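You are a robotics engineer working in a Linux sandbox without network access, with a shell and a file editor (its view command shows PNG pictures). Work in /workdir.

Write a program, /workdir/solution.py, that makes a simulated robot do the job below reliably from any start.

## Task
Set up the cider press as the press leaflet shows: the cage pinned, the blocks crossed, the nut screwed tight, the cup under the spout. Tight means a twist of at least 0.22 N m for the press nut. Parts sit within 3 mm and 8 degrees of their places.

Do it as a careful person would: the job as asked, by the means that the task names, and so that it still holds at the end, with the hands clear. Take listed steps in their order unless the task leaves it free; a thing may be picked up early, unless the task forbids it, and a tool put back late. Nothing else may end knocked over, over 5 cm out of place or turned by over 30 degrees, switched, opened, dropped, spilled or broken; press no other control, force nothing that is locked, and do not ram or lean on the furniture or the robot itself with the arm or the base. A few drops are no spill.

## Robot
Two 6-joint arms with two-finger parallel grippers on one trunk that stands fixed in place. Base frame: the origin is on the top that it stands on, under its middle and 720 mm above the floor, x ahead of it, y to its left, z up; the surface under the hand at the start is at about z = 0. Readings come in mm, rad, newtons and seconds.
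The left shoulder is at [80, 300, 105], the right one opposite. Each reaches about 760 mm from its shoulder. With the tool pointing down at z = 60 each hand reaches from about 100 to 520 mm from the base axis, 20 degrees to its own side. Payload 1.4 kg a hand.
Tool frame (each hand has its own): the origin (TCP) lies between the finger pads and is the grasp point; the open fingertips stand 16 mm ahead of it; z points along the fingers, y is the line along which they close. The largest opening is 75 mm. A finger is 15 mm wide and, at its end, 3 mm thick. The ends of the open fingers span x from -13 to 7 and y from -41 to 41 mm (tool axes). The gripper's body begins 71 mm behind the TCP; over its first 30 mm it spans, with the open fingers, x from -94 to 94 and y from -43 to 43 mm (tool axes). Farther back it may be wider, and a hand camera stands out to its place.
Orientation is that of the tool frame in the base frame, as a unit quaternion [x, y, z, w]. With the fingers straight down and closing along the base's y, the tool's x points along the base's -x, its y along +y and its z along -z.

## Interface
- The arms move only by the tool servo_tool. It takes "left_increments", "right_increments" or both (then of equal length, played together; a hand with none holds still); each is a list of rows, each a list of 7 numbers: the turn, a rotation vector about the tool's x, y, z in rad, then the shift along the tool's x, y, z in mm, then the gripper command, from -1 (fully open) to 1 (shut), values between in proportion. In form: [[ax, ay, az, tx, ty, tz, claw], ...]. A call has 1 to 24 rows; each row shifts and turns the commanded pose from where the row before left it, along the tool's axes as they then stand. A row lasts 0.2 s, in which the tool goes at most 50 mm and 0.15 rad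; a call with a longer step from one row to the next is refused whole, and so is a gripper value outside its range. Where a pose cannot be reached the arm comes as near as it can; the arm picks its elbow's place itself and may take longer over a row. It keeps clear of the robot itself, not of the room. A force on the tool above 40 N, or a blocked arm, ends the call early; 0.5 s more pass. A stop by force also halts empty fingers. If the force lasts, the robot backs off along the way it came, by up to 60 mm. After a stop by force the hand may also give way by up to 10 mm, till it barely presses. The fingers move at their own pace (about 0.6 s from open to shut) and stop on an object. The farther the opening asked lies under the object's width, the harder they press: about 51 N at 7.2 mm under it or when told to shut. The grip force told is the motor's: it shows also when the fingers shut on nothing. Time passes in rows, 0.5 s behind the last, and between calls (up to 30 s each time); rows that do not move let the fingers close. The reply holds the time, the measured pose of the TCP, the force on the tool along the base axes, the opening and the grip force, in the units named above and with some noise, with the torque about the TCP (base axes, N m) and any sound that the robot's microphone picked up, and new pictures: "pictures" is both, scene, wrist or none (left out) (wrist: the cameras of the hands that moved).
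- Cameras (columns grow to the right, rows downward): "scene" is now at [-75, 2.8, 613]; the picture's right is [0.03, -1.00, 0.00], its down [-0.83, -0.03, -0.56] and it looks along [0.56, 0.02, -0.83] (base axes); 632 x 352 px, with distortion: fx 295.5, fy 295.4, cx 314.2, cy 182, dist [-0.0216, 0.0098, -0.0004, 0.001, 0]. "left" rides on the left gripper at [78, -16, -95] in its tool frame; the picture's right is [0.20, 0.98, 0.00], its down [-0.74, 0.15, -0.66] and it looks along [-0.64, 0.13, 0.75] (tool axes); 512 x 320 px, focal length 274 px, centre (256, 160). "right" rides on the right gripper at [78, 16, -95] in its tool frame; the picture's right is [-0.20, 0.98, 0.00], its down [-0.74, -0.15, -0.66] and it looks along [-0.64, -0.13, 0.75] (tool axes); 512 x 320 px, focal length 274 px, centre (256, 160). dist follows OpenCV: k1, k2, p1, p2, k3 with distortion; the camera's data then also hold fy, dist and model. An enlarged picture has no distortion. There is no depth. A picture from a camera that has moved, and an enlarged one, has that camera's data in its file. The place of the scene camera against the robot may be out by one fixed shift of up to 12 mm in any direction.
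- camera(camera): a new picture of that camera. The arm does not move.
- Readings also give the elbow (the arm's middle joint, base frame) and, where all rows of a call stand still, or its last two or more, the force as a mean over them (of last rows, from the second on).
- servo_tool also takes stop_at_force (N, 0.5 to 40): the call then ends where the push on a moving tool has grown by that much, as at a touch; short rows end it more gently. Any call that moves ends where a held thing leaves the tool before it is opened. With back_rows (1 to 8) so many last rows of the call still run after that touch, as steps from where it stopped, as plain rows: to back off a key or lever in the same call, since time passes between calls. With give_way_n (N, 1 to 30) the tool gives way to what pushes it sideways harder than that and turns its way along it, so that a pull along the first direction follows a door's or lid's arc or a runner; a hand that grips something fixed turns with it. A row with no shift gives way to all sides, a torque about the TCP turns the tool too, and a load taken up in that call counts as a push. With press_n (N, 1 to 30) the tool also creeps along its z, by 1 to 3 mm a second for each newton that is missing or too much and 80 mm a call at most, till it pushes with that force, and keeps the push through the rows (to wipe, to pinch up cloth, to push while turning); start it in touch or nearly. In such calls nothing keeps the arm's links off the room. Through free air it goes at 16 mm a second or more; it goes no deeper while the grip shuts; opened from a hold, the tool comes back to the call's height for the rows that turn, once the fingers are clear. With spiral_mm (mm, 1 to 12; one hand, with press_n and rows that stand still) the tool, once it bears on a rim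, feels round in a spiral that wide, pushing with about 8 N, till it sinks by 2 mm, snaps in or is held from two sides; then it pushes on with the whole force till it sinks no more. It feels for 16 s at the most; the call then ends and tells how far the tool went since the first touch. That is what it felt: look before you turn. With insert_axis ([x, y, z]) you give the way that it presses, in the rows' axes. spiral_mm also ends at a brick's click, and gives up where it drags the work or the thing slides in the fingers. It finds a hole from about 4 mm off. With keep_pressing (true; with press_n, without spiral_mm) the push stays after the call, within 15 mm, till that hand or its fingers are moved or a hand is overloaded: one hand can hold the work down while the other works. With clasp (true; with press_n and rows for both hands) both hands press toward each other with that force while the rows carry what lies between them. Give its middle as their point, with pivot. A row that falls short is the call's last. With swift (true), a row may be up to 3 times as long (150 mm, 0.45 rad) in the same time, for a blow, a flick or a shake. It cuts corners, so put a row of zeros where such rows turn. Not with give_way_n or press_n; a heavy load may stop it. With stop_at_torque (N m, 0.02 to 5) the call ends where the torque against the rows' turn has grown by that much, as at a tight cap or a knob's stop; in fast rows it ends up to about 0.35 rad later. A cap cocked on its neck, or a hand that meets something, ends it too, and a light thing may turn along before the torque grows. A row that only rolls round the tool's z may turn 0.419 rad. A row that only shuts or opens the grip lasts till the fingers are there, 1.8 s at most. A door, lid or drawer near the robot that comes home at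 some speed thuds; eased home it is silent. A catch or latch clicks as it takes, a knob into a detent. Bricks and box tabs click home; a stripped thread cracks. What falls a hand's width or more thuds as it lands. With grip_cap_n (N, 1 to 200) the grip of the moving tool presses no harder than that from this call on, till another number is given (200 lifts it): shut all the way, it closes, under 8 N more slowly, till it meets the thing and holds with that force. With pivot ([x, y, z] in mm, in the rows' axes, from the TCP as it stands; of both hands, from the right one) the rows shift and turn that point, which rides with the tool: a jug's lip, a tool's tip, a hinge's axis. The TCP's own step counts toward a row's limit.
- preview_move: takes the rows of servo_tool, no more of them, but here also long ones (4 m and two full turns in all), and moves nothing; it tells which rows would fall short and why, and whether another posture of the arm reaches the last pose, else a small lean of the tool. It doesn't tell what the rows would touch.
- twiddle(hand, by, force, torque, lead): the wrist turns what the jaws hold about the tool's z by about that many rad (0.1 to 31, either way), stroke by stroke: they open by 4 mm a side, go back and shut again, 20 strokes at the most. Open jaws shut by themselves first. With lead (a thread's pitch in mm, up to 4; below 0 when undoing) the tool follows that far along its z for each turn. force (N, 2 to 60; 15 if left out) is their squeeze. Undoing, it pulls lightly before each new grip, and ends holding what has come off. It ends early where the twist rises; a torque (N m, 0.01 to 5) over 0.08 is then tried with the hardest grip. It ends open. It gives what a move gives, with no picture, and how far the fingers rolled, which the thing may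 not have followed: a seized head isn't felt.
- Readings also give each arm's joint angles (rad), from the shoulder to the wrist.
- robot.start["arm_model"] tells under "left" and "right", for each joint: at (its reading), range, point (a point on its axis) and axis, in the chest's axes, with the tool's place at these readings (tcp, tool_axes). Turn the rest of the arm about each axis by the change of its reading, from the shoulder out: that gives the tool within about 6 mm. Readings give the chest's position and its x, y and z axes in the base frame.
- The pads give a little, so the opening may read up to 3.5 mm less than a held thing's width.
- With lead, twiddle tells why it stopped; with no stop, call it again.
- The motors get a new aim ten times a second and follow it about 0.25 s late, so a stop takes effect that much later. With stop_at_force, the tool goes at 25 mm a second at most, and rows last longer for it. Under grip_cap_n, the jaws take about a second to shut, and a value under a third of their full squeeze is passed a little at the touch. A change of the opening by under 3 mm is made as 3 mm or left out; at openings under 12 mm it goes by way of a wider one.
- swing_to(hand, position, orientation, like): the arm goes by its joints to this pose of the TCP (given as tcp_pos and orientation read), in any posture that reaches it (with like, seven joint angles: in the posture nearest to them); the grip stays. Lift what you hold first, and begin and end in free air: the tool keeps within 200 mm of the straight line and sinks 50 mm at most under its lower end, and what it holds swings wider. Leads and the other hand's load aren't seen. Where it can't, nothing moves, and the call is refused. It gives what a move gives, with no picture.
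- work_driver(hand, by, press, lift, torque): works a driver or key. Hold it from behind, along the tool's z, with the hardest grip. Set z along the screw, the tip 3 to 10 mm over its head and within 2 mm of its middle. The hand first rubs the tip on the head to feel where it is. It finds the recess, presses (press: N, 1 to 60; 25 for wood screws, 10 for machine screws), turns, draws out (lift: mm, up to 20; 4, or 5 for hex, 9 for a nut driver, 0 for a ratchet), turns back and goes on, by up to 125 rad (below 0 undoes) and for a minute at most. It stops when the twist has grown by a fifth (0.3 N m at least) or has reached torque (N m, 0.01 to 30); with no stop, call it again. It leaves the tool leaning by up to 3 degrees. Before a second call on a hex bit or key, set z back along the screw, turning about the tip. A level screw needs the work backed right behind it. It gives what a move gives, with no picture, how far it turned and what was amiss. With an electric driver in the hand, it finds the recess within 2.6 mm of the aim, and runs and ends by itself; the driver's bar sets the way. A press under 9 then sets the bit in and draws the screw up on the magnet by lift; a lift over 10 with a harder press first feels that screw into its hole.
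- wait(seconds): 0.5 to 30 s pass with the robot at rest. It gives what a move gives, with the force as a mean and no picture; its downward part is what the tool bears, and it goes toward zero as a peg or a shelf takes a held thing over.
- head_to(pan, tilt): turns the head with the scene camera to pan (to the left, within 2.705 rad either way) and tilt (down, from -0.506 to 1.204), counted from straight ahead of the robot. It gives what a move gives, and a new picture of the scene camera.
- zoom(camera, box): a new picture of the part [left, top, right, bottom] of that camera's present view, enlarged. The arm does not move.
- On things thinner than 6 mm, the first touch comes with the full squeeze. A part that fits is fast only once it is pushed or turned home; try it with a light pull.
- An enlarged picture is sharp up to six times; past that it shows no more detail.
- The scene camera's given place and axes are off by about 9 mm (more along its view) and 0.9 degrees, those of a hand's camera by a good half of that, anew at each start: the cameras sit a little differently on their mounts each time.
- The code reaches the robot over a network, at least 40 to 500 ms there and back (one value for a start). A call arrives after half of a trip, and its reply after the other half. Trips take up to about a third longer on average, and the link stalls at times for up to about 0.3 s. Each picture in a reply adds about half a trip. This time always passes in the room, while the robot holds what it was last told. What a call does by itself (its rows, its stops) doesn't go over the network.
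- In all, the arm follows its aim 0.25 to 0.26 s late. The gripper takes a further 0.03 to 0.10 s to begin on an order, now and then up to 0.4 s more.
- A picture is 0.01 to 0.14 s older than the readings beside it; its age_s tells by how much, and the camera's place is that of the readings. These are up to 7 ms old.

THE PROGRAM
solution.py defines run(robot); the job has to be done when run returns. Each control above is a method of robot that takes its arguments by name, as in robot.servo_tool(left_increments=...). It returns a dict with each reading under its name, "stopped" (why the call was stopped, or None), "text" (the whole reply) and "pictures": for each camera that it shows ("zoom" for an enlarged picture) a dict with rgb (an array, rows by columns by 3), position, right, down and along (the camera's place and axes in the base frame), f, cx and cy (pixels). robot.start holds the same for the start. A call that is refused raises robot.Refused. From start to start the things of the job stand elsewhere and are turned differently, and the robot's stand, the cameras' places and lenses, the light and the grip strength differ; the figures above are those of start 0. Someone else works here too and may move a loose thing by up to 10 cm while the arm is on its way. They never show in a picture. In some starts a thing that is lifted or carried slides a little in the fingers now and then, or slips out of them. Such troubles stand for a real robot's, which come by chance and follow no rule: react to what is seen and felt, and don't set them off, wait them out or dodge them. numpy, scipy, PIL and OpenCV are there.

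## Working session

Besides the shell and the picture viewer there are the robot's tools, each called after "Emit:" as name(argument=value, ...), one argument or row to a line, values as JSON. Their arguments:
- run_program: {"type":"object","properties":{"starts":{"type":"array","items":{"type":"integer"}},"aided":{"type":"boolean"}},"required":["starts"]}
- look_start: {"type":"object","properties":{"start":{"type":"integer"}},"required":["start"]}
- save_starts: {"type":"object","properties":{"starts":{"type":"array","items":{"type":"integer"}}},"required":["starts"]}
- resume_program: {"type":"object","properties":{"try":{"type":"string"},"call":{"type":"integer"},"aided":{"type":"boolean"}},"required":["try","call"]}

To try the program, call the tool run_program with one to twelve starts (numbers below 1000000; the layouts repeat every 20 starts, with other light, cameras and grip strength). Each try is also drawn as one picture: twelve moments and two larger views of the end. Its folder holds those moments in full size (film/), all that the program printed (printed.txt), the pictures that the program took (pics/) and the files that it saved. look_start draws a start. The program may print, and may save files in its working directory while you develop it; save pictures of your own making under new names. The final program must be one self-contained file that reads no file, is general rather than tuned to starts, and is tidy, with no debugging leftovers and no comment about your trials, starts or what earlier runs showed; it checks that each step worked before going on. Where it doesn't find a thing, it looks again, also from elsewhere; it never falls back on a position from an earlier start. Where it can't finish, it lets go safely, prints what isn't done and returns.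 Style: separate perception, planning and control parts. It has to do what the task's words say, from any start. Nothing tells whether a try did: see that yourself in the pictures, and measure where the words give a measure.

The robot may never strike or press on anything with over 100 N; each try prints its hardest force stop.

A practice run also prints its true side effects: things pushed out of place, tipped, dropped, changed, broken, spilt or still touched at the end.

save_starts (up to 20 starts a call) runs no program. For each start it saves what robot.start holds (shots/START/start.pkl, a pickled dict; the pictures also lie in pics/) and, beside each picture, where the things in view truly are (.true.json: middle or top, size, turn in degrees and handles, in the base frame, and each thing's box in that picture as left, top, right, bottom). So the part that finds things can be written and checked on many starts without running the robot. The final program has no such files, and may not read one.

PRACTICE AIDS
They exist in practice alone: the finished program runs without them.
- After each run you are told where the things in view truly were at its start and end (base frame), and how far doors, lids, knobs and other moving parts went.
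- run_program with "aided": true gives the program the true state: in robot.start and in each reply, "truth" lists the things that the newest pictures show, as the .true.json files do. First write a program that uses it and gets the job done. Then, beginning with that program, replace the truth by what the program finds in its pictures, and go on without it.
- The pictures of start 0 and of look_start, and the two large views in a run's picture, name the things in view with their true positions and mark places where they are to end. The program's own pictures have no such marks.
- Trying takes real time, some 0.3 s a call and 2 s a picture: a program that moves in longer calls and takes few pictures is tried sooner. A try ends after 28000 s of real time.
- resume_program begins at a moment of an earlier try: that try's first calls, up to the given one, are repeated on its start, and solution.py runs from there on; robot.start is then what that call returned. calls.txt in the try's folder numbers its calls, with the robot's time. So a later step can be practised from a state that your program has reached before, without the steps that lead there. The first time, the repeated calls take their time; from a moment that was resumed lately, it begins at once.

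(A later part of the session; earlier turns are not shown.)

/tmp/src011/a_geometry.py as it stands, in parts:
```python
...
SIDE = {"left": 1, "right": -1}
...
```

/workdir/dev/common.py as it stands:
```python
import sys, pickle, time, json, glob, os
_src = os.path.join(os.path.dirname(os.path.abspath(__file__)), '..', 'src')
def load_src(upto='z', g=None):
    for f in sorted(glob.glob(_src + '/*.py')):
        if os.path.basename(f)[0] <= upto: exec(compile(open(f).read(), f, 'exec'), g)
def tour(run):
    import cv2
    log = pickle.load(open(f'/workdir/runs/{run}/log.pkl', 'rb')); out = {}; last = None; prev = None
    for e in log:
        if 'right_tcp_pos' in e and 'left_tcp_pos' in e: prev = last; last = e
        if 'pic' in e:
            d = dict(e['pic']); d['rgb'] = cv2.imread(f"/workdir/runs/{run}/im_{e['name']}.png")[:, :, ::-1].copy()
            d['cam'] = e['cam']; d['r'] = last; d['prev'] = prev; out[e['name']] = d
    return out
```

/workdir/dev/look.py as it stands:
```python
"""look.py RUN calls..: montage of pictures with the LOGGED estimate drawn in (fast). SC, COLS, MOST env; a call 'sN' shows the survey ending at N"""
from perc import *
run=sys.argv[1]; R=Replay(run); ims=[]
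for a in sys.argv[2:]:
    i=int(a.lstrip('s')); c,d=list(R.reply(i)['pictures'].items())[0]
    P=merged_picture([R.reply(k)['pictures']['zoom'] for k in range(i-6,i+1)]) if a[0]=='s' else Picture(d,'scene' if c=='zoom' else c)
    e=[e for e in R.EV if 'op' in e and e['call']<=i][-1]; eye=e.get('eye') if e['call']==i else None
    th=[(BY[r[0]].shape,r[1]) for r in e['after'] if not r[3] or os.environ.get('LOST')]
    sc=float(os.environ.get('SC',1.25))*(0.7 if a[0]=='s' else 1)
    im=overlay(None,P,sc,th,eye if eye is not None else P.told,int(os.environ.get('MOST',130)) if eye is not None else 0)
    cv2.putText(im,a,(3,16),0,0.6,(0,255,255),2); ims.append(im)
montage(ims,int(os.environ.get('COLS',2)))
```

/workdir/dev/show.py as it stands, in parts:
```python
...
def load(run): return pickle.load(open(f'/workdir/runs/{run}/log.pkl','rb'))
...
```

```bash
cd /workdir && export OMP_NUM_THREADS=1 OPENBLAS_NUM_THREADS=1; python3 dev/jumps.py 011_start20 011_start21 011_start25 011_start26 011_start30 011_start38 | cut -c1-220; cat dev/jumps.py | head -30; sed -n 1,200p src/b_shapes.py
```

```text
011_start20 83:stopped in row 4 (right hand): the held thing left the tool; the comma; 173:e half (231 -74 93)>(240 -53 93); 245:stopped in row 7 (left hand): the held thing left the tool; the comman; 265:e half (242 -14
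011_start21 
011_start25 250:stopped in row 4 (right hand): the held thing left the tool; the comma
011_start26 
011_start30 
011_start38 545: plate (466 -321 23)>(369 -319 16); 615:ss nut (471 -456 23)>(450 -397 23)
"""jumps.py RUNS..: things that truly moved by more than 8 mm while not held, and slips"""
import sys; sys.path.insert(0,'/workdir/dev')
exec(open('/workdir/dev/show.py').read().split("if __name__")[0])
for run in sys.argv[1:]:
    LOG,EV=load(run); last={}; out=[]; held=[]; h=None
    marks={e['call']:e for e in EV if e['tag']=='op' and e['op'] in('attach','detach')}
    for i,(n,kw,r) in enumerate(LOG):
        if r.get('text') and any(w in r['text'] for w in('left the tool','thud','crack')): out.append('%d:%s'%(i,[l for l in r['text'].split('\n') if any(w in l for w in('left the tool','thud','crack'))][0][:70]))
        if i in marks and marks[i]['op']=='attach': nm=NAME[marks[i]['after'][marks[i]['args'][0]['thing']][0]]; h=nm
        if h: last.pop(h,None)
        if i in marks and marks[i]['op']=='detach': h=None
        now={}
        for t in r.get('truth',[]) if r.get('pictures') else []: now.setdefault(t['name'],[]).append(np.array(t['centre']))
        for nm,cs in now.items():
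            if nm==h or nm not in TRUE: continue
            old=last.setdefault(nm,[])
            for c in cs:
                d=[norm(c-o) for o in old]
                if d and min(d)<8: old[int(np.argmin(d))]=c
                elif len(old)>=TRUE[nm].count: k=max(range(len(old)),key=lambda k:min(norm(old[k]-x) for x in cs)-1e-3*d[k]); out.append('%d:%s %s>%s'%(i,nm[-6:],v(old[k]),v(c))); old[k]=c
                else: old.append(c)
    print(run,'; '.join(out))


# ======================================================================================
# Shapes: the edges that a camera sees of a thing, and the convex solids that it fills
# ======================================================================================

PLAIN, DARK, RED = 0, 1, 2  # how a face differs from what lies behind its outline


def spread_over(lengths, spacing):
    """Evenly spaced marks on a chain of edges: the edge of each and its share of that edge."""
    ends = np.cumsum(lengths)
    marks = np.arange(spacing / 2, lengths.sum() - 1e-6, spacing)
    k = np.searchsorted(ends, marks)
    return k, 1 - (ends[k] - marks) / lengths[k]


def levers(points):
    """How far the points reach from each axis."""
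    return np.sqrt(((points ** 2).sum(1)[:, None] - points ** 2).max(0))


class Solids:
    """Convex solids as arrays of corners and of face planes; each has a ball round it and a wanted slack."""

    def __init__(self, corners, planes, centres, radii, slack):
        self.corners, self.planes, self.centres, self.radii, self.slack = corners, planes, centres, radii, slack

    @staticmethod
    def padded(arrays, axis):
        size = max(a.shape[axis] for a in arrays)
        return [np.take(a, np.arange(size) % a.shape[axis], axis) for a in arrays]

    @staticmethod
    def around(clouds, slack):
        planes = [np.unique(ConvexHull(c).equations.round(4), axis=0) for c in clouds]
        centres = np.array([(c.min(0) + c.max(0)) / 2 for c in clouds])
        radii = np.array([np.linalg.norm(c - m, axis=1).max() for c, m in zip(clouds, centres)])
        return Solids(np.array(Solids.padded(clouds, 0)), np.array(Solids.padded(planes, 0)), centres, radii,
                      np.array(slack, float))

    @staticmethod
    def joined(parts):
        return Solids(np.vstack(Solids.padded([p.corners for p in parts], 1)),
                      np.vstack(Solids.padded([p.planes for p in parts], 1)), np.vstack([p.centres for p in parts]),
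                      np.hstack([p.radii for p in parts]), np.hstack([p.slack for p in parts]))

    def at(self, T):
        return Solids(apply(T, self.corners), self.planes @ inv(T), apply(T, self.centres), self.radii, self.slack)

    def gap_to(self, other, most=30.0):
        """A lower bound of the free distance between the two sets, less their slack; `most` at the most."""
        slack = self.slack[:, None] + other.slack
        apart = np.linalg.norm(self.centres[:, None] - other.centres, axis=-1) - self.radii[:, None] - other.radii
        i, k = np.nonzero(apart - slack < most)
        mine, theirs = self.planes[i], other.planes[k]
        gaps = ((theirs[..., :3] @ self.corners[i].transpose(0, 2, 1)).min(2) + theirs[..., 3]).max(1) - slack[i, k]
        near = gaps < most
        back = (mine[near, :, :3] @ other.corners[k[near]].transpose(0, 2, 1)).min(2) + mine[near, :, 3]
        return np.maximum(gaps[near], back.max(1) - slack[i, k][near]).min(initial=most)

    def hide(self, points, eye_at, margin=0.0):
        """Which points these solids, grown by the margin, hide from the eye."""
        rays = points - eye_at
        along = rays @ (self.centres - eye_at).T
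        length = (rays ** 2).sum(1)[:, None]
        share = np.clip(along / length, 0, 1)
        miss = ((self.centres - eye_at) ** 2).sum(1) - 2 * share * along + share ** 2 * length
        ray, solid = np.nonzero(miss < (self.radii + max(margin, 0)) ** 2)
        height = (self.planes[..., :3] @ eye_at + self.planes[..., 3] - margin)[solid]
        rate = (self.planes[solid, :, :3] @ rays[ray, :, None])[..., 0]
        cut = -height / np.where(abs(rate) < 1e-9, 1e-9, rate)
        enter, leave = np.where(rate < 0, cut, 0).max(1), np.where(rate >= 0, cut, 1).min(1)
        result = np.zeros(len(points), bool)
        result[ray[np.maximum(enter, 0) < np.minimum(leave, 1)]] = True
        return result

    def top_under(self, points):
        """The height of the highest solid under or over each point, and 0 where there is none."""
        side = self.planes[..., :2] @ points[:, :2].T + self.planes[..., 3:]
        rise = self.planes[..., 2:3]
        cut = -side / np.where(abs(rise) < 1e-6, 1e-6, rise)
        top, foot = np.where(rise > -1e-6, cut, np.inf).min(1), np.where(rise > -1e-6, -np.inf, cut).max(1)
        return np.where(top > foot, top, 0).max(0)


class Shape:
    def __init__(self):
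        self.rows, self.clouds, self.slack = [], [], []

    def edge(self, a, b, n1, n2, weight=1.0, look=PLAIN, smooth=False):
        """An edge between faces with these normals. A smooth one shows only as an outline."""
        self.rows.append([*a, *b, *unit(n1), *unit(n2), weight, look, smooth])

    def solid(self, corners, slack=0.0):
        self.clouds.append(np.array(corners, float))
        self.slack.append(slack)

    def brick(self, xs, ys, zs, slack=0.0):
        self.solid(list(itertools.product(xs, ys, zs)), slack)

    def cylinder(self, r, z0, z1, at=(0, 0), r1=None, slack=0.0):
        sides = 16 if r > 40 else 10
        self.solid([[at[0] + radius * math.cos(a), at[1] + radius * math.sin(a), z]
                    for a in np.arange(sides) * 2 * np.pi / sides for radius, z in ((r, z0), (r1 or r, z1))], slack)

    def prism(self, outline, z0, z1, at=np.eye(4), weights=(0.3, 1, 1), look=PLAIN, bevel=0.0, solid=True, skip=()):
        """An anticlockwise outline drawn up from z0 to z1; weights are for foot, upright and top edges."""
        P = np.array([[x, y, 0.0] for x, y in outline])
        sides = unit(np.cross(np.roll(P, -1, 0) - P, UP))

        def add(a, b, n1, n2, weight, smooth=False):
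            inward = -bevel * (n1 + n2) * (not smooth)
            if weight:
                self.edge(*apply(at, [a + inward, b + inward]), at[:3, :3] @ n1, at[:3, :3] @ n2, weight, look, smooth)

        for i in set(range(len(P))) - set(skip):
            a, b = P[i], P[(i + 1) % len(P)]
            add(a + z0 * UP, b + z0 * UP, sides[i], -UP, weights[0])
            add(a + z0 * UP, a + z1 * UP, sides[i - 1], sides[i], weights[1], sides[i - 1] @ sides[i] > 0.9)
            add(a + z1 * UP, b + z1 * UP, sides[i], UP, weights[2])
        if solid:
            self.solid(apply(at, np.vstack([P + z0 * UP, P + z1 * UP])))

    def box(self, x0, x1, y0, y1, z0, z1, **style):
        self.prism([(x0, y0), (x1, y0), (x1, y1), (x0, y1)], z0, z1, **style)

    def lathe(self, profile, at=(0, 0), look=PLAIN, arc=(0, 2 * np.pi), steps=32, outline=1.0):
        """The edges of a turned body. The profile (radius, z, weight of that rim) runs out, up and in again."""
        P = np.array(profile, float)
        angles = np.linspace(*arc, steps + 1)
        along = np.diff(P[:, :2], axis=0)
        normals = unit(np.stack([along[:, 1], -along[:, 0]], 1))
        half = (angles[1] - angles[0]) / 2

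        def turned(r, z, a):
            return np.array([r * math.cos(a), r * math.sin(a), z])

        centre = np.array([*at, 0.0])
        for a, b in zip(angles, angles[1:]):
            for i, (r, z, weight) in enumerate(P):
                if 0 < i < len(P) - 1 and weight:
                    mean = r * (1 + half ** 2 / 3)
                    self.edge(centre + turned(mean, z, a), centre + turned(mean, z, b),
                              turned(*normals[i - 1], a + half), turned(*normals[i], a + half), weight, look)
                if i < len(P) - 1 and outline and normals[i, 0] > 0.6 and abs(along[i, 1]) > 3.5:
                    self.edge(centre + turned(r, z, a), centre + turned(*P[i + 1, :2], a),
                              turned(*normals[i], a - half), turned(*normals[i], a + half), outline, look, True)

    def finish(self):
        self.rows = rows = np.array(self.rows, float).reshape(-1, 15)
        self.a, self.b, self.n1, self.n2 = (rows[:, i:i + 3] for i in (0, 3, 6, 9))
        self.weight, self.look, self.smooth = rows[:, 12], rows[:, 13].astype(int), rows[:, 14] > 0
        self.solids = Solids.around(self.clouds, self.slack)
        every = np.vstack(self.clouds)
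        self.hull = every[ConvexHull(every).vertices]
        self.centre = (every.min(0) + every.max(0)) / 2
        self.radius = np.linalg.norm(every - self.centre, axis=1).max()
        self.levers = levers(every - self.centre)
        k, share = spread_over(np.linalg.norm(self.b - self.a, axis=1), 4.0)
        self.skin = np.vstack([self.hull, self.a[k] + share[:, None] * (self.b - self.a)[k]])
        return self


class Group:
    """Several shapes, each at its pose, taken as one."""

    def __init__(self, members):
        self.a, self.b = (np.vstack([apply(T, getattr(s, end)) for s, T in members]) for end in "ab")
        self.n1, self.n2 = (np.vstack([getattr(s, n) @ T[:3, :3].T for s, T in members]) for n in ("n1", "n2"))
        self.weight, self.look, self.smooth = (np.hstack([getattr(s, name) for s, _ in members])
                                               for name in ("weight", "look", "smooth"))
        self.solids = Solids.joined([s.solids.at(T) for s, T in members])
        self.centre = self.a.mean(0)
        self.radius = np.linalg.norm(self.a - self.centre, axis=1).max()
        self.levers = levers(self.a - self.centre)


FLOOR, POMACE, SPINDLE_TOP = 50.5, 108.2, 209.0
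EYE_X, LOW_EYE, HIGH_EYE, PIN_SHAFT, KNOB_Y = 86.8, (40.7, 55.3), (57.2, 72.3), 39.1, 34.0
BOARD_TOP, TIP = 10.0, 16.0
PAD = np.array([1.0, 0.0, 12.0])  # the middle of the pads' grip, in tool axes


def spout_shape(s):
    for y in (9.1, -12):
        s.box(-125, -101, y, y + 2.9, 45.2, 58.5, look=RED, weights=(1, 1, 1), skip=(1,))
    s.box(-125, -101, -9.1, 9.1, 45.2, FLOOR, look=RED, weights=(1, 0, 1), skip=(0, 1, 2))
    return s.finish()


def press_shape():
    """The spindle is the z axis and the spout points along -x."""
    s = Shape()
    s.lathe([(0, 45, 0), (99.9, 45, 0.7), (101, 60.35, 0.7), (99.35, 63.1, 0.6), (95.9, 60.8, 0.5), (95.2, FLOOR, 0),
             (0, FLOOR, 0)], look=RED, arc=(-3.017, 3.017), steps=40)
    s.cylinder(98, 0, 50, r1=99)
    for a in np.radians(np.arange(-150, 151, 30)):
        s.solid([[r * math.cos(a + b), r * math.sin(a + b), z]
                 for b in (-0.25, 0.25) for r in (99.5, 101) for z in (50, 60.5)], slack=2)
```

```bash
cd /workdir && export OMP_NUM_THREADS=1 OPENBLAS_NUM_THREADS=1; cat > tmp/q.py <<'E'
import sys; exec(open('/workdir/dev/show.py').read().split("if __name__")[0])
np.set_printoptions(precision=3, suppress=True, linewidth=170)
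LOG,EV=load(sys.argv[1])
for i in map(int,sys.argv[2:]):
    n,kw,r=LOG[i]
    for h in SIDE:
        if h+'_increments' in kw:
            print(i,'%.2f'%r['clock'],h,np.round(r[h+'_tcp_pos'],1),np.array(r[h+'_joint angles']),r['stopped'],'rot',np.array(kw[h+'_increments'])[:,:3].sum(0),'sh',np.array(kw[h+'_increments'])[:,3:6].sum(0),len(kw[h+'_increments']))
E
python3 tmp/q.py 011_start25 156 158 160 161 162; python3 tmp/q.py 011_start26 676 678 680 681 692 694 696; python3 tmp/q.py 011_start20 14 16 18 20 21; ls runs/011_start26 | head; grep -n "^ *680\|^ *678" runs/011_start26/calls.txt | cut -c1-400
```

```text
156 211.00 right [248.  140.1 148.1] [ 1.143  0.487  0.     1.173  0.942  1.471 -0.113] None rot [-1.099  0.854 -0.705] sh [114.239 485.969 304.455] 17
158 213.10 right [250.2 165.2 113.5] [ 1.159  0.585  0.     1.159  0.86   1.471 -0.105] None rot [-0.008 -0.006  0.   ] sh [-3.898  3.162 42.35 ] 6
160 215.60 right [250.7 168.6  91.9] [ 1.161  0.588  0.     1.244  0.763  1.473 -0.105] None rot [ 0.009 -0.006  0.   ] sh [11.093  0.166 20.78 ] 8
161 216.60 right [249.  164.7  82.3] [ 1.162  0.585  0.     1.281  0.744  1.48  -0.099] None rot [ 0.007  0.004 -0.   ] sh [3.275 0.381 0.264] 2
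162 218.50 right [248.6 165.2 123.1] [ 1.164  0.583  0.     1.124  0.895  1.48  -0.099] None rot [-0.     0.001  0.   ] sh [-20.004   1.144 -34.311] 6
676 911.60 right [129. 170. 107.] [ 1.503  0.653  0.     1.037  1.333  1.545 -1.899] None rot [-0.337 -0.139 -0.857] sh [-178.129  -13.958  106.043] 10
678 913.60 right [124.9 172.1  67.3] [ 1.511  0.771  0.     0.983  1.368  1.543 -1.902] None rot [-0.091 -0.032 -0.005] sh [-2.132  0.042 40.367] 6
680 915.00 right [125.  173.   64.3] [ 1.513  0.777  0.     0.988  1.358  1.545 -1.901] None rot [0.004 0.001 0.005] sh [ 1.512  0.672 24.893] 8
681 916.90 right [125.4 171.   97.2] [ 1.511  0.667  0.     1.052  1.316  1.546 -1.899] None rot [ 0.096  0.033 -0.002] sh [ -0.666  -1.036 -39.837] 6
692 931.40 right [132.7 170.4 111.7] [1.279 0.721 0.    0.93  1.363 1.44  1.536] None rot [0.187 1.373 0.784] sh [455.056 283.371 340.712] 19
694 933.40 right [128.1 172.6  68.4] [1.288 0.848 0.    0.876 1.398 1.435 1.546] None rot [0.107 0.01  0.015] sh [-2.411 -2.332 43.678] 6
696 935.90 right [128.7 171.9  41.2] [1.286 0.85  0.    0.981 1.299 1.435 1.546] None rot [-0.003  0.002 -0.002] sh [-4.4   -0.01  24.916] 8
18 35.80 right [ 176.8 -464.1  108.4] [-0.869 -0.293  0.     2.122  1.354  1.424 -1.925] None rot [-0.677  0.866 -1.204] sh [341.553  30.167 120.439] 17
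20 39.10 right [ 151.9 -171.4  199.3] [ 0.909 -0.401  0.     1.824  1.525  1.648  0.457] None rot [0.106 0.008 0.726] sh [-143.008  261.245  -43.513] 14
21 40.10 right [ 152.2 -172.1  200.3] [ 0.906 -0.408  0.     1.824  1.525  1.649  0.456] None rot [-0.05  -0.102  0.009] sh [  6.931  -4.916 -17.656] 6
calls.txt
film
film.png
log.pkl
pics
printed.txt
solution.py
678:678 913.6 s servo_tool
680:680 915.0 s servo_tool
```

```bash
cd /workdir && export OMP_NUM_THREADS=1 OPENBLAS_NUM_THREADS=1; python3 dev/show.py 011_start38 0 23 | cut -c1-150; COLS=3 SC=1 python3 dev/look.py 011_start38 25 27 28 43 46 61
```

```text
  0 start  
 0>begin 
  1 t2 l n6 d69.4 (397.6 295.8 180.6) F(1 1 1) g75.0 
  2 t5 l n10 d235.8 (361.2 300.4 406.5) F(0 0 -5) g75.0 
  3 t7 r n6 d69.4 (398.1 -296.9 186.6) F(0 0 -1) g75.0 
  4 t10 r n11 d229.7 (361.4 -300.5 410.0) F(0 0 2) g75.0 
  5 head_t pan=0.0 tilt=1.0 
  6 zoom 
  7 zoom 
  8 zoom 
  9 zoom 
 10 zoom 
 11 zoom 
 12 zoom 
 13 t29 l n16 d397.6 (221.8 80.5 115.0) F(0 0 0) g75.0 
 14 camera  
 15 t34 l n17 d81.9 (148.4 25.2 144.7) F(-0 -1 -1) g75.0 
 16 camera  
 17 t38 l n15 d460.2 (346.3 278.8 411.2) F(-1 1 -5) g75.0 
 18 t42 r n13 d371.7 (225.5 -366.4 87.2) F(3 1 1) g75.0 
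 19 camera  
 20 t46 r n12 d244.6 (125.2 -140.7 121.6) F(0 0 2) g75.0 
 21 camera  
 21>review 
 22 t50 r n14 d421.1 (361.0 -298.4 411.0) F(-0 2 -2) g75.0 
 23 zoom pres (1.2 0.0 0.6) 
 23>make_room 
 23>do low-eyed cage half
 23>take low-eyed half left 1.7
```

View /workdir/tmp/m.png

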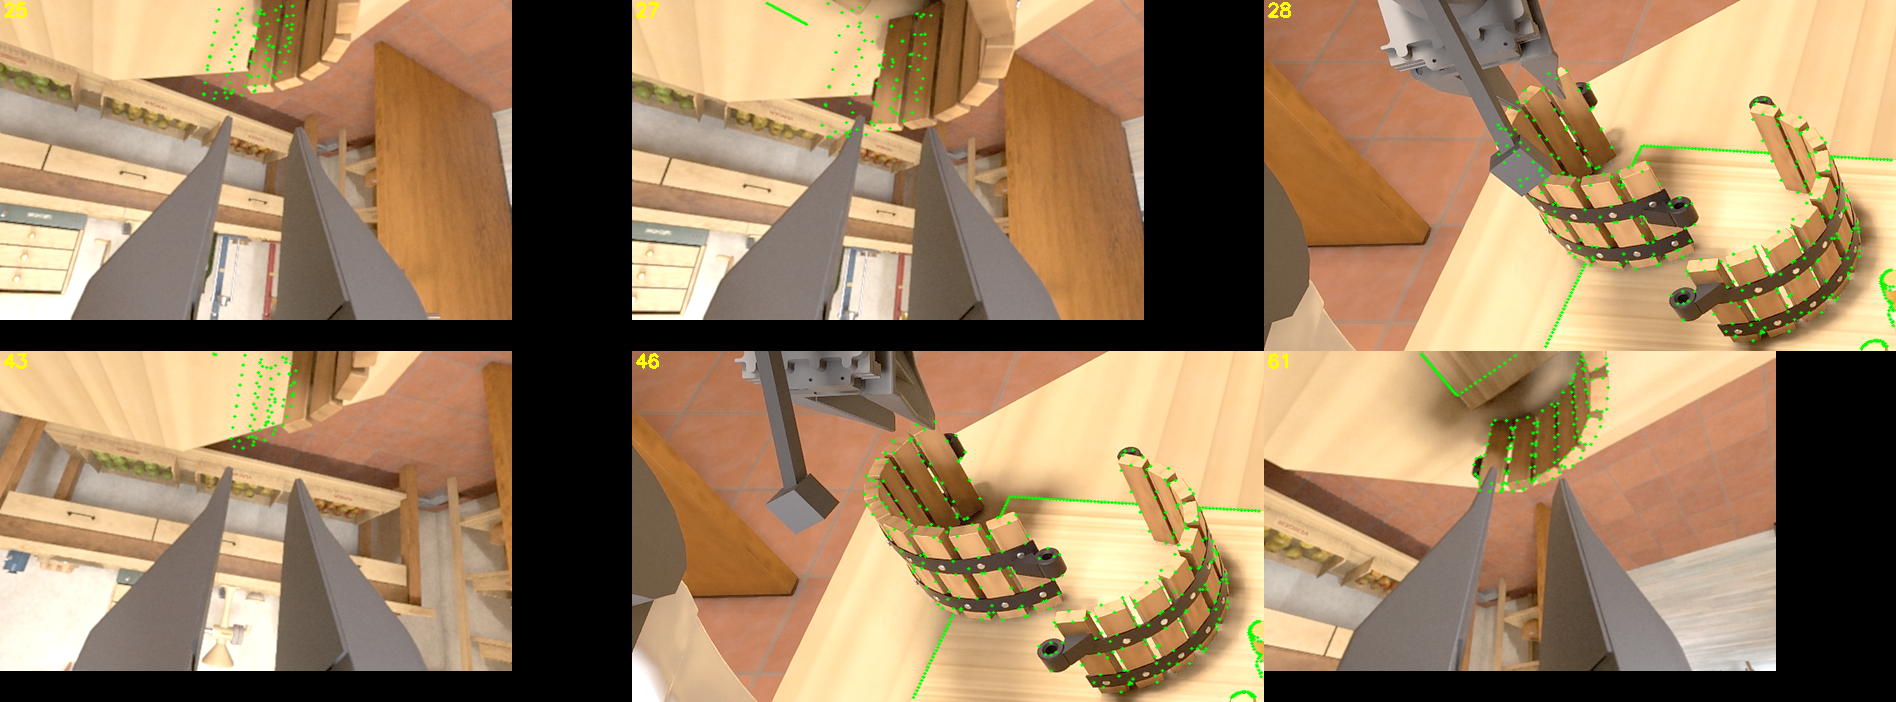

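```bash
cd /workdir && sed -n 200,432p src/b_shapes.py
```

```text
                 for b in (-0.25, 0.25) for r in (99.5, 101) for z in (50, 60.5)], slack=2)
    s.lathe([(90, FLOOR, 0), (63.2, FLOOR, 0.7), (63.2, 104, 1), (59.1, POMACE, 0.5), (0, POMACE, 0)], steps=40)
    s.cylinder(63.2, FLOOR, 104)
    s.cylinder(63.2, 104, POMACE, r1=59.1)
    s.lathe([(0, POMACE, 0), (5.6, POMACE, 0), (5.6, 203, 0), (3.85, SPINDLE_TOP, 1), (0, SPINDLE_TOP, 0)], steps=24)
    s.cylinder(5.6, POMACE, 203, slack=1)
    s.cylinder(5.6, 203, SPINDLE_TOP, r1=3.85, slack=2)
    return spout_shape(s)


def eyes_shape(s, eye_foot, eye_top):
    for side in (1, -1):
        s.lathe([(0, eye_foot, 0), (8.14, eye_foot, 1), (8.14, eye_top, 1), (5.05, eye_top, 0.5), (4, eye_top - 1.5, 0)],
                at=(side * EYE_X, 0), look=DARK, steps=20)
        s.cylinder(8.14, eye_foot, eye_top, (side * EYE_X, 0))
        s.solid([[side * x, y, z] for x, y in ((77, 4), (74, 21), (92, 7), (85, 3)) for z in (eye_foot, eye_top)])
    return s.finish()


def half_shape(eye_foot, eye_top):
    """The cage's axis is the z axis, the staves stand at y > 0 and the eyes lie on the x axis."""
    s = Shape()
    for a in np.radians(np.arange(10, 180, 20)):
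        s.box(65.25, 75.27, -9.84, 9.84, 0, 85, at=pose(R=rz(a)), weights=(0.3, 0.6, 1), bevel=0.3)
    angles = np.linspace(0.02, np.pi - 0.02, 19)
    rim = np.column_stack([np.cos(angles), np.sin(angles), 0 * angles])
    for foot, top in ((10, 23.5), (50, 63.6)):
        for a, b in zip(rim, rim[1:]):
            s.edge(76.7 * a + foot * UP, 76.7 * b + foot * UP, a + b, -UP, 1, DARK, True)
            s.edge(75.2 * a + top * UP, 75.2 * b + top * UP, a + b, 0.02 * UP - a - b, 1, DARK, True)
        for a in np.radians(np.arange(20, 170, 20)):
            s.solid([[r * math.cos(a + b), r * math.sin(a + b), z]
                     for b in (-0.175, 0.175) for r in (75.5, 77.2) for z in (foot, top)])
    return eyes_shape(s, eye_foot, eye_top)


def pin_shape():
    s = Shape()
    s.lathe([(0, 53.3, 0), (8.5, 53.3, 1), (8.5, 68.45, 1), (7, 70, 1), (0, 70, 0)], steps=20)
    s.lathe([(0, PIN_SHAFT, 0), (6.65, PIN_SHAFT, 1), (6.65, 53.3, 0), (0, 53.3, 0)], steps=20)
    s.lathe([(0, 0, 0), (2, 0, 0.7), (3.16, 2.5, 0), (3.16, PIN_SHAFT, 0), (0, PIN_SHAFT, 0)], steps=20)
    s.cylinder(8.5, 53.3, 69.3)
    s.cylinder(6.65, PIN_SHAFT, 53.3)
    s.cylinder(3.16, 0, PIN_SHAFT, r1=3.2)
    return s.finish()


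def lid_shape():
    """The straight side runs along the x axis; the knob stands at y > 0."""
    s = Shape()
    arc = [(62.46 * math.cos(a), 62.46 * math.sin(a)) for a in np.linspace(0.0152, np.pi - 0.0152, 21)]
    notch = [(-7.9, 0.95), (-7.9, 7.9), (7.9, 7.9), (7.9, 0.95)]
    s.prism(arc + notch, 0, 11.1, weights=(0.5, 1, 1), solid=False)
    for piece in (arc[:10] + notch[3:], arc[11:] + notch[:1], arc[9:12] + notch[1:3]):
        s.solid([[x, y, z] for x, y in piece for z in (0, 11.1)])
    s.lathe([(20, 11.1, 0), (7.45, 11.1, 0.7), (7.45, 28.6, 1), (6.34, 31, 0.6), (0, 31, 0)], at=(0, KNOB_Y), steps=20)
    s.cylinder(7.45, 11.1, 29.2, (0, KNOB_Y))
    return s.finish()


def block_shape():
    s = Shape()
    s.box(-44, 44, -11, 11, 0, 22, weights=(0.5, 1, 1), bevel=0.3)
    return s.finish()


def plate_shape():
    s = Shape()
    s.box(-45, 45, -24, 24, 0, 12, weights=(0.7, 1, 1), bevel=0.3, look=RED)
    s.lathe([(20, 12, 0), (7, 12, 1), (7, 0, 0)], steps=20)
    return s.finish()


def washer_shape():
    s = Shape()
    s.lathe([(0, 0.4, 0), (17.44, 0.4, 0.6), (17.44, 9.7, 1), (7.3, 9.7, 1), (7.3, 0, 0)], steps=24)
    s.cylinder(17.6, 0, 10)
    return s.finish()


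def nut_shape():
    """The wings lie along the x axis."""
    s = Shape()
    s.lathe([(0, 0.4, 0), (15.44, 0.4, 0.6), (15.44, 25.1, 1), (6, 25.1, 0.7), (6, 0, 0)], steps=24, look=DARK)
    s.cylinder(15.6, 0, 25.5)
    for a in (0, np.pi):
        s.box(15, 40, -4.8, 4.8, 11.25, 22.3, at=pose(R=rz(a)), weights=(1, 1, 1), look=DARK, bevel=0.3, skip=(3,))
    return s.finish()


def cup_shape():
    s = Shape()
    s.lathe([(0, 0.2, 0), (22.8, 0.2, 0.2), (26.1, 4.6, 0.4), (27.9, 38, 0.7), (25.1, 38, 1), (25, 3.3, 0.6), (0, 3.3, 0)],
            steps=24, outline=0.6)
    s.cylinder(24, 0, 3)
    for a in np.arange(10) * np.pi / 5:
        s.solid([[r * math.cos(a + b), r * math.sin(a + b), z] for b in (-0.315, 0.315)
                 for r, z in ((25.9, 3), (26.6, 3), (26, 38), (28.2, 38))], slack=0.5)
    return s.finish()


def cage_board_shape():
    s = Shape()
    s.box(-124.5, 124.5, -149.5, 149.5, 0, BOARD_TOP, weights=(0.5, 0, 1))
    for at in PIN_HOLDERS:
        s.lathe([(20, BOARD_TOP, 0), (10.9, BOARD_TOP, 0.5), (10.9, 43.1, 1), (5, 44, 0)], at=at, steps=16)
        s.cylinder(10.9, BOARD_TOP, 43.5, at)
    return s.finish()


def block_board_shape():
    s = Shape()
    s.box(-139.5, 139.5, -134.5, 134.5, 0, BOARD_TOP, weights=(0.5, 0, 1))
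    for y in (54.5, 114.5):
        s.box(83, 138.4, y - 3.8, y + 3.8, BOARD_TOP, 17, weights=(1, 2, 2))
    return s.finish()


def leaflet_shape():
    s = Shape()
    s.box(0, 1.5, -211, 211, 0, 302.5, at=pose([-96, 0, 3.6], ry(0.527)), weights=(1, 1, 1), solid=False)
    s.box(-94, 97.6, -211, 211, 0, 1.5, weights=(0, 0, 1))
    s.solid([[x, y, z] for x, z in ((-96, 3.6), (56, 265), (58, 263), (50, 3.6)) for y in (-211, 211)], slack=4)
    return s.finish()


def finger_shape(side):
    """In tool axes, with the gripper shut. The sections are z, front x, inner y, outer y and back x."""
    s = Shape()
    sections = [(TIP, 6.7, 0.27, 2.83, -4), (2.4, 7.1, 0.17, 5.04, -16.1), (-11.8, 7.25, 1.05, 7.53, -29.1),
                (-32, 7.5, 2.28, 15.8, -47.5), (-46, 7.4, 3.1, 21.8, -60.1)]
    rings = [np.array([[front, side * inner, z], [front, side * outer, z], [back, side * outer, z], [back, side * inner, z]])
             for z, front, inner, outer, back in sections]
    for n, (A, B) in enumerate(zip(rings, rings[1:])):
        faces = [side * np.cross(B[k] - A[(k + 1) % 4], B[(k + 1) % 4] - A[k]) for k in range(4)]
        for k in range(4):
            s.edge(A[k], B[k], faces[k - 1], faces[k], 1, DARK, True)
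            if n == 0:
                s.edge(A[k], A[(k + 1) % 4], faces[k], UP, 2, DARK, True)
        s.solid(np.vstack([A, B]), slack=(0, 0.5, 1.5, 2)[n])
    s.solid([[x, side * y, z] for x, z in ((7.5, -46), (7.5, -70), (-93, -70), (-93, -47), (-55, -38))
             for y in (3, 27)], slack=3)
    return s.finish()


def palm_solids(hand):
    """In tool axes: the finger rails, the motor, and the camera on its stalk."""
    s = Shape()
    s.brick((-94, 8), (-45, 45), (-62, -90), slack=3)
    s.cylinder(30, -145, -90, (-44, 0), slack=4)
    s.brick((-20, 85), sorted((6 * SIDE[hand], -22 * SIDE[hand])), (-113, -128), slack=5)
    s.brick((74, 108), sorted((SIDE[hand], -33 * SIDE[hand])), (-97, -130), slack=5)
    return s.finish().solids


def link_solids():
    """The solids that ride with each of the first five joints, in that joint's frame."""
    links = [Shape() for _ in range(5)]
    links[0].brick((-38, 55), (-42, 42), (-60, 36), slack=5)
    links[1].brick((-26, 26), (-30, 30), (30, 200), slack=8)
    links[1].brick((-36, 36), (-46, 46), (185, 300), slack=8)
    links[2].brick((-88, 20), (-36, 36), (-30, 75), slack=8)
    links[2].brick((-84, -36), (-26, 26), (75, 210), slack=8)
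    links[2].brick((-92, -28), (-38, 38), (200, 277), slack=8)
    links[3].brick((-85, 34), (-38, 38), (0, 104), slack=6)
    links[4].brick((-42, 42), (-33, 33), (-32, 30), slack=6)
    return [s.finish().solids for s in links]


def stand_solids():
    """The feet of both arms and the column of the head."""
    s = Shape()
    for y in (300, -300):
        s.brick((22, 98), (y - 101, y + 101), (0, 5), slack=2)
        s.brick((22, 98), (y - 40, y + 40), (0, 60), slack=4)
    s.cylinder(50, 0, 20, slack=5)
    s.solid([[x + dx, y, z] for x, z in ((0, 0), (-110, 480)) for dx in (-45, 35) for y in (-40, 40)], slack=10)
    return s.finish().solids


PIN_HOLDERS = ((-94.5, -109.5), (-39.5, -109.5))
FINGERS = {side: finger_shape(side) for side in (1, -1)}
PALMS = {hand: palm_solids(hand) for hand in SIDE}
LINKS = link_solids()
STAND = stand_solids()


def fingers_shape(gap):
    return Group([(FINGERS[side], pose([0, side * gap / 2, 0])) for side in (1, -1)])


@functools.lru_cache(64)
def gripper_solids(hand, gap):
    return Solids.joined([fingers_shape(gap).solids, PALMS[hand]])


def arm_solids(hand, q):
    return Solids.joined([link.at(F) for link, F in zip(LINKS, link_frames(hand, q))])


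class Kind:
    """A sort of thing.

    weight: in N, where it bends the arm; folds: how often it looks the same in a full turn (0: it is round);
    lean: how far it may tilt on a board's edge;
    falls: its directions that may point down after a fall; mark: the edges that tell it from a look-alike;
    colour: a test on its brightness, redness and yellowness against its surroundings;
    cell and contrast: how coarsely it is searched for.
    """

    def __init__(self, name, shape, weight=0.0, folds=1, count=1, lean=0.0, falls=(), mark=None, colour=None,
                 cell=3.0, contrast=0.05):
        self.name, self.shape, self.weight, self.folds, self.count = name, shape, weight, folds, count
        self.lean, self.falls, self.mark, self.colour, self.cell, self.contrast = lean, falls, mark, colour, cell, contrast


HALF_FALLS = ((0, 1, 0), (0, -1, -0.1), (0, 0, 1))
PRESS = Kind("press", press_shape(), mark=spout_shape(Shape()))
LEAFLET = Kind("leaflet", leaflet_shape(), colour=lambda b, r, y: b - r - y > 0.3, cell=6.0, contrast=0.25)
LOW_HALF = Kind("low-eyed half", half_shape(*LOW_EYE), 1.8, lean=0.3, falls=HALF_FALLS, mark=eyes_shape(Shape(), *LOW_EYE))
HIGH_HALF = Kind("high-eyed half", half_shape(*HIGH_EYE), 1.8, lean=0.3, falls=HALF_FALLS, mark=eyes_shape(Shape(), *HIGH_EYE))
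PIN = Kind("pin", pin_shape(), folds=0, count=2, falls=[(1, 0, -0.1)], colour=lambda b, r, y: math.hypot(r, y) > 0.15)
LID = Kind("lid", lid_shape(), count=2, lean=0.2, falls=[(0, -0.6, 0.8)])
BLOCK = Kind("block", block_shape(), folds=2, count=4, lean=0.26, falls=[(1, 0, 0)], colour=lambda b, r, y: abs(r) > 0.08)
PLATE = Kind("plate", plate_shape(), 3.8, folds=2, lean=0.3, colour=lambda b, r, y: r > 0.3)
WASHER = Kind("washer", washer_shape(), folds=0, lean=0.65, falls=[(1, 0, 0)], colour=lambda b, r, y: math.hypot(r, y) > 0.15)
NUT = Kind("nut", nut_shape(), 1.7, folds=2, lean=0.5, falls=[(0, 1, 0), (0, 0, 1)], colour=lambda b, r, y: b < -0.25)
CUP = Kind("cup", cup_shape(), folds=0, lean=0.45, falls=[(1, 0, -0.05), (0, 0, 1)])
CAGE_BOARD = Kind("cage board", cage_board_shape())
BLOCK_BOARD = Kind("block board", block_board_shape())
HALVES, BOARDS = (HIGH_HALF, LOW_HALF), (CAGE_BOARD, BLOCK_BOARD)
PARTS = HALVES + (PLATE, NUT, CUP, BLOCK, LID, WASHER, PIN)
KINDS = (PRESS, LEAFLET) + PARTS + BOARDS
```

```bash
cd /workdir && export OMP_NUM_THREADS=1 OPENBLAS_NUM_THREADS=1; cat dev/perc.py dev/state.py; cat > tmp/q2.py <<'E'
import sys; exec(open('/workdir/dev/show.py').read().split("if __name__")[0])
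np.set_printoptions(precision=0, suppress=True, linewidth=170)
LOG,EV=load(sys.argv[1]); h=sys.argv[2]
last=None
for e in EV:
    if 'joints' in e and e['op'] in('observe',) and e['call']<int(sys.argv[3]):
        j=e['joints'][h]
        if last is None or abs(j-last).max()>0.003:
            print(e['call'],j*1000,[e['after'][f['thing']][0][:4] for f in e['result'] if f['thing'] is not None]); last=j
E
python3 tmp/q2.py 011_start38 left 700; COLS=2 SC=1.5 python3 dev/look.py 011_start38 14 16
```

```text
"""perc.py RUN from to [show calls..]: replays a try's perception with the present source and compares it with the truth.
   LOGGED=1: draws the logged estimate instead (fast)"""
from show import *
from replay import Replay
import cv2
def overlay(W,P,sc=2,things=None,eye=None,most=130):
    im=cv2.resize(P.rgb[:,:,::-1],None,fx=sc,fy=sc,interpolation=cv2.INTER_CUBIC); im=np.clip((im/255.)**0.6*280,0,255).astype('u1')
    if not most: return im
    th=things or [(t.shape,W.pose(t)) for t in W.things if not t.lost]; eye=W.eye(P) if eye is None else eye
    rb=Watcher.robot_blockers(type('o',(),{'world':W}),P) if W else []
    if W and P.camera!='scene': th.append((fingers_shape(W.gap[P.camera]),W.tool(P.camera)))
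    for k,(sh,T) in enumerate(th):
        own=isinstance(sh,Group)
        s=Samples(sh,T,P,eye,[(o.solids.at(X),-0.3) for o,X in th if X is not T]+([] if own else rb),most=most)
        for p in s.pixels: cv2.circle(im,tuple(np.round((p+0.5)*sc*4-2).astype(int)),4,(255,255,0) if own else (0,255,0),-1,cv2.LINE_AA,2)
    return im
def montage(ims,cols,out='/workdir/tmp/m.png'):
    H=max(i.shape[0] for i in ims);Wd=max(i.shape[1] for i in ims)
    ims=[cv2.copyMakeBorder(i,0,H-i.shape[0],0,Wd-i.shape[1],0) for i in ims]
    while len(ims)%cols: ims.append(np.zeros_like(ims[0]))
    if os.path.exists(out): os.remove(out)
    cv2.imwrite(out,np.vstack([np.hstack(ims[i:i+cols]) for i in range(0,len(ims),cols)]))
def replay(run,upto=10**9,each=None,before=None):
    R=Replay(run); OPS={}
    for e in R.EV:
        if 'op' in e: OPS.setdefault(e['call'],[]).append(e)
    W=World(R.start); V=Watcher(R,W); S=type('S',(),{})(); S.W,S.V,S.R,S.P=W,V,R,None
    def match(rec):
        n,T,h=rec[:3]; c=apply(T,BY[n].shape.centre); ts=[t for t in W.things if t.kind.name==n and t.hand==h]
        t=min(ts,key=lambda t:norm(W.centre(t)-c),default=None)
        return t if t and norm(W.centre(t)-c)<45 else None
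    def unpack(x,M):
        if isinstance(x,dict) and 'thing' in x: return None if x['thing'] is None else M[x['thing']]
        if isinstance(x,dict) and 'picture' in x: return S.P
        if isinstance(x,list): return [y for y in (unpack(y,M) for y in x) if y is not None]
        return tuple(unpack(y,M) for y in x) if isinstance(x,tuple) else x
    zooms=[]; V.table_picture=lambda: merged_picture(zooms[-7:]); last=[]
    for i,(n,kw,r) in enumerate(R.LOG):
        if i>upto: break
        if 'refused' in r: continue
        if i and 'clock' in r: W.take(r)
        S.i,S.reply=i,r
        if n in('camera','zoom','head_to'):
            c,d=list(R.reply(i)['pictures'].items())[0]
            if n=='head_to': V.scene=d
            elif n=='zoom': zooms=zooms[-7:]+[d]; S.P=Picture(d,'scene')
            else: S.P=Picture(d,c); W.take_picture(S.P)
        for o in OPS.get(i,[]):
            M=[match(rec) for rec in o['before']]
            if len(o['before'])<len(last):
                for rec in last:
                    if not any(b[0]==rec[0] and norm((b[1]-rec[1])[:3,3])<1 for b in o['before']) and match(rec) and match(rec) not in M: W.things.remove(match(rec))
            last=o['after']; V.fallen={BY[k] for k in o['fallen']}
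            for t,rec in zip(M,o['before']):
                if t: t.fitted,t.turns=rec[4:6]
            args=unpack(o['args'],M); S.focus=args[1] if o['op']=='observe' and len(args)>1 else []
            if args and args[0] is None: print(i,'no thing for',o['op']); continue
            if o['op'] in('turn_frame','attach'):
                t=args[0]; T=o['before'][M.index(t)][1]
                W.turn_frame(t,min(turns(t.kind.folds or 360),key=lambda s:-np.trace(inv(W.pose(t)@s)@T)))
            if before: before(S,o)
            S.shown=getattr(V if hasattr(V,o['op']) else W,o['op'])(*args,**o['kw'])
            if each: each(S,o)
        if each and i not in OPS and n in('camera','zoom'): S.focus=[]; each(S,{'op':'picture'})
    return S
def errors(S,ts):
    out=[]
    for t in ts:
        if t.kind.name not in CENTRE: continue
        T=S.W.pose(t); c=apply(T,CENTRE[t.kind.name]); tr=true_of(S.reply.get('truth',[]),t.kind.name,c)
        if tr: out.append('%s%s%s%s %s t%.0f/%d'%(t.kind.name[:4],'*'*bool(t.hand),'' if t in S.shown else '?','L'*bool(t.lost),v(c-tr['centre'],1),np.degrees(tilt(T)),tr['tilt']))
    return ' | '.join(out)
if __name__=='__main__':
    run=sys.argv[1]; a,b=map(int,sys.argv[2:4]); show=list(map(int,sys.argv[4:])); ims=[]
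    def each(S,o):
        if a<=S.i and o['op']=='observe': print(S.i,S.P.camera[0],errors(S,S.focus or S.shown),'doubt %.1f %.1f'%tuple(S.W.doubt(h) for h in SIDE))
        if S.i in show and o['op'] in('observe','picture','survey','search'):
            ims.append(overlay(S.W,S.P,float(os.environ.get('SC',1.25)),most=int(os.environ.get('MOST',130)))); cv2.putText(ims[-1],str(S.i),(3,16),0,0.6,(0,255,255),2)
    replay(run,b,each)
    if ims: montage(ims,int(os.environ.get('COLS',2)))
"""state(run, call): the job's estimate at a logged moment, on the kinematic stand-in"""
import sys; sys.path.insert(0,'/workdir/dev')
exec(open('/workdir/dev/fake.py').read().split("if __name__")[0])
def state(run,call):
    LOG,EV=pickle.load(open(f'/workdir/runs/{run}/log.pkl','rb')); sid=int(run.split('start')[1])%20
    R,J=setup(sid); W=J.world; W.things=[]
    ops=[e for e in EV if e['tag']=='op' and e['call']<=call]; e=ops[-1]
    for n,T,h,lost,fitted,tn,fallen in e['after']:
        t=W.add(BY[n],T); t.lost,t.fitted,t.turns=lost,fitted,tn
    for h in SIDE:
        if 'joints' in e: W.filter.value[h,'joints']=e['joints'][h]; continue
        A,b=[],[]
        for o in ops[-120:]:
            r=next(c[2] for c in LOG[o['call']::-1] if h+'_tcp_pos' in c[2]); q=inverse(h,read_pose(r,h)); q2=inverse(h,o['tools'][h])
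            if q is not None and q2 is not None: A.append(error_basis(q)); b.append(q2-q)
        A=np.vstack(A); b=np.hstack(b); W.filter.value[h,'joints']=np.linalg.solve(A.T@A+0.3*np.eye(15),A.T@b)
    for h in SIDE: R.T[h]=forward(h,PARK); W.arm_at(h,R.T[h],PARK)
    W.filter.cov*=1e-4
    return R,J,LOG,EV
14 [ -8.   4.  28. -20.  16. -19.  -2.  -0.   3.  -1.   1.  -7.  -0.   6.  -0.] ['high', 'low-', 'cage', 'pin', 'pin']
16 [-45.  26.   8. -16.  19. -61.   9.  -9.   0.  14.   5.   3.  -6.   1. -21.] ['pres', 'lid']
19 [-53.  22.  10. -14.  19. -64.  11.  -8.   1.  13.   6.   1.  -6.   1. -19.] ['pres', 'lid', 'bloc', 'bloc', 'lid', 'bloc', 'bloc', 'plat']
21 [-56.  18.  13. -11.  19. -64.  13.  -6.   1.  13.   6.   0.  -5.   2. -18.] ['pres', 'lid', 'bloc', 'bloc']
61 [-39.   4.   9.  -9.  18. -50.   7. -16.  28.  10.   6.  -0. -15.  -1. -27.] ['low-']
71 [-35.   5.  10.  -8.  19. -48.   5. -14.  28.   9.   6.   0. -13.  -1. -29.] ['pres', 'plat', 'bloc', 'bloc', 'lid']
73 [-32.   5.  10.  -8.  19. -46.   3. -12.  28.   9.   6.   1. -12.  -1. -29.] ['low-']
75 [-29.   3.  10.  -8.  19. -40.   5. -17.  22.  23.   4.  -0. -17.  -0. -27.] ['cage', 'low-']
80 [-28.   2.   9.  -8.  18. -34.   5. -18.  21.  22.   4.  -0. -18.  -0. -24.] ['cage', 'low-']
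82 [-27.  13.   8.  -8.  15. -32.   5.  -6.  19.  19.   2.  -2.  -5.  -0. -26.] ['high', 'pin', 'cage', 'wash', 'low-']
94 [-24.  15.   9.  -8.  16. -30.   5.  -5.  17.  21.   1.  -3.  -3.  -1. -24.] ['pres', 'high', 'cup', 'cage', 'low-']
136 [-23.  15.  11.  -7.  12. -33.   4.  -6.  15.  18.   9.  -1.  -4.  -3. -32.] ['cage', 'wash', 'high']
138 [-22.  15.  11.  -8.  12. -33.   4.  -6.  15.  22.  10.  -0.  -5.  -2. -31.] ['cage', 'wash', 'high']
144 [-21.  15.  10.  -7.  12. -28.   3.  -6.  15.  22.  12.  -0.  -4.  -2. -29.] ['cage', 'wash', 'high']
146 [-21.  15.  12.  -6.  11. -28.   4.  -5.  11.  19.  12.  -0.  -3.  -2. -28.] ['pres', 'low-', 'cup', 'pin', 'high']
258 [-24.  15.  13.  -5.  11. -29.   5.  -3.  12.  19.  13.  -0.  -1.  -3. -27.] ['pres', 'high', 'low-', 'plat', 'bloc', 'pin']
302 [-27.  12.  14.  -2.  10. -32.   7.  -2.  13.  18.  13.  -0.  -0.  -2. -27.] ['lid']
388 [-30.  12.  14.  -1.  10. -33.   7.  -1.  13.  17.  12.  -0.   1.  -2. -28.] ['bloc', 'bloc', 'plat', 'nut', 'bloc']
697 [-34.  14.  19.   1.   8. -35.   8.  -1.   9.  14.   2.  -0.   1. -10. -12.] ['bloc', 'nut', 'plat', 'wash']
699 [-34.  13.  19.   1.  10. -32.  10.   2.  11.  17.  -0.   0.   3.  -8. -10.] ['bloc', 'nut', 'plat', 'wash']
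```

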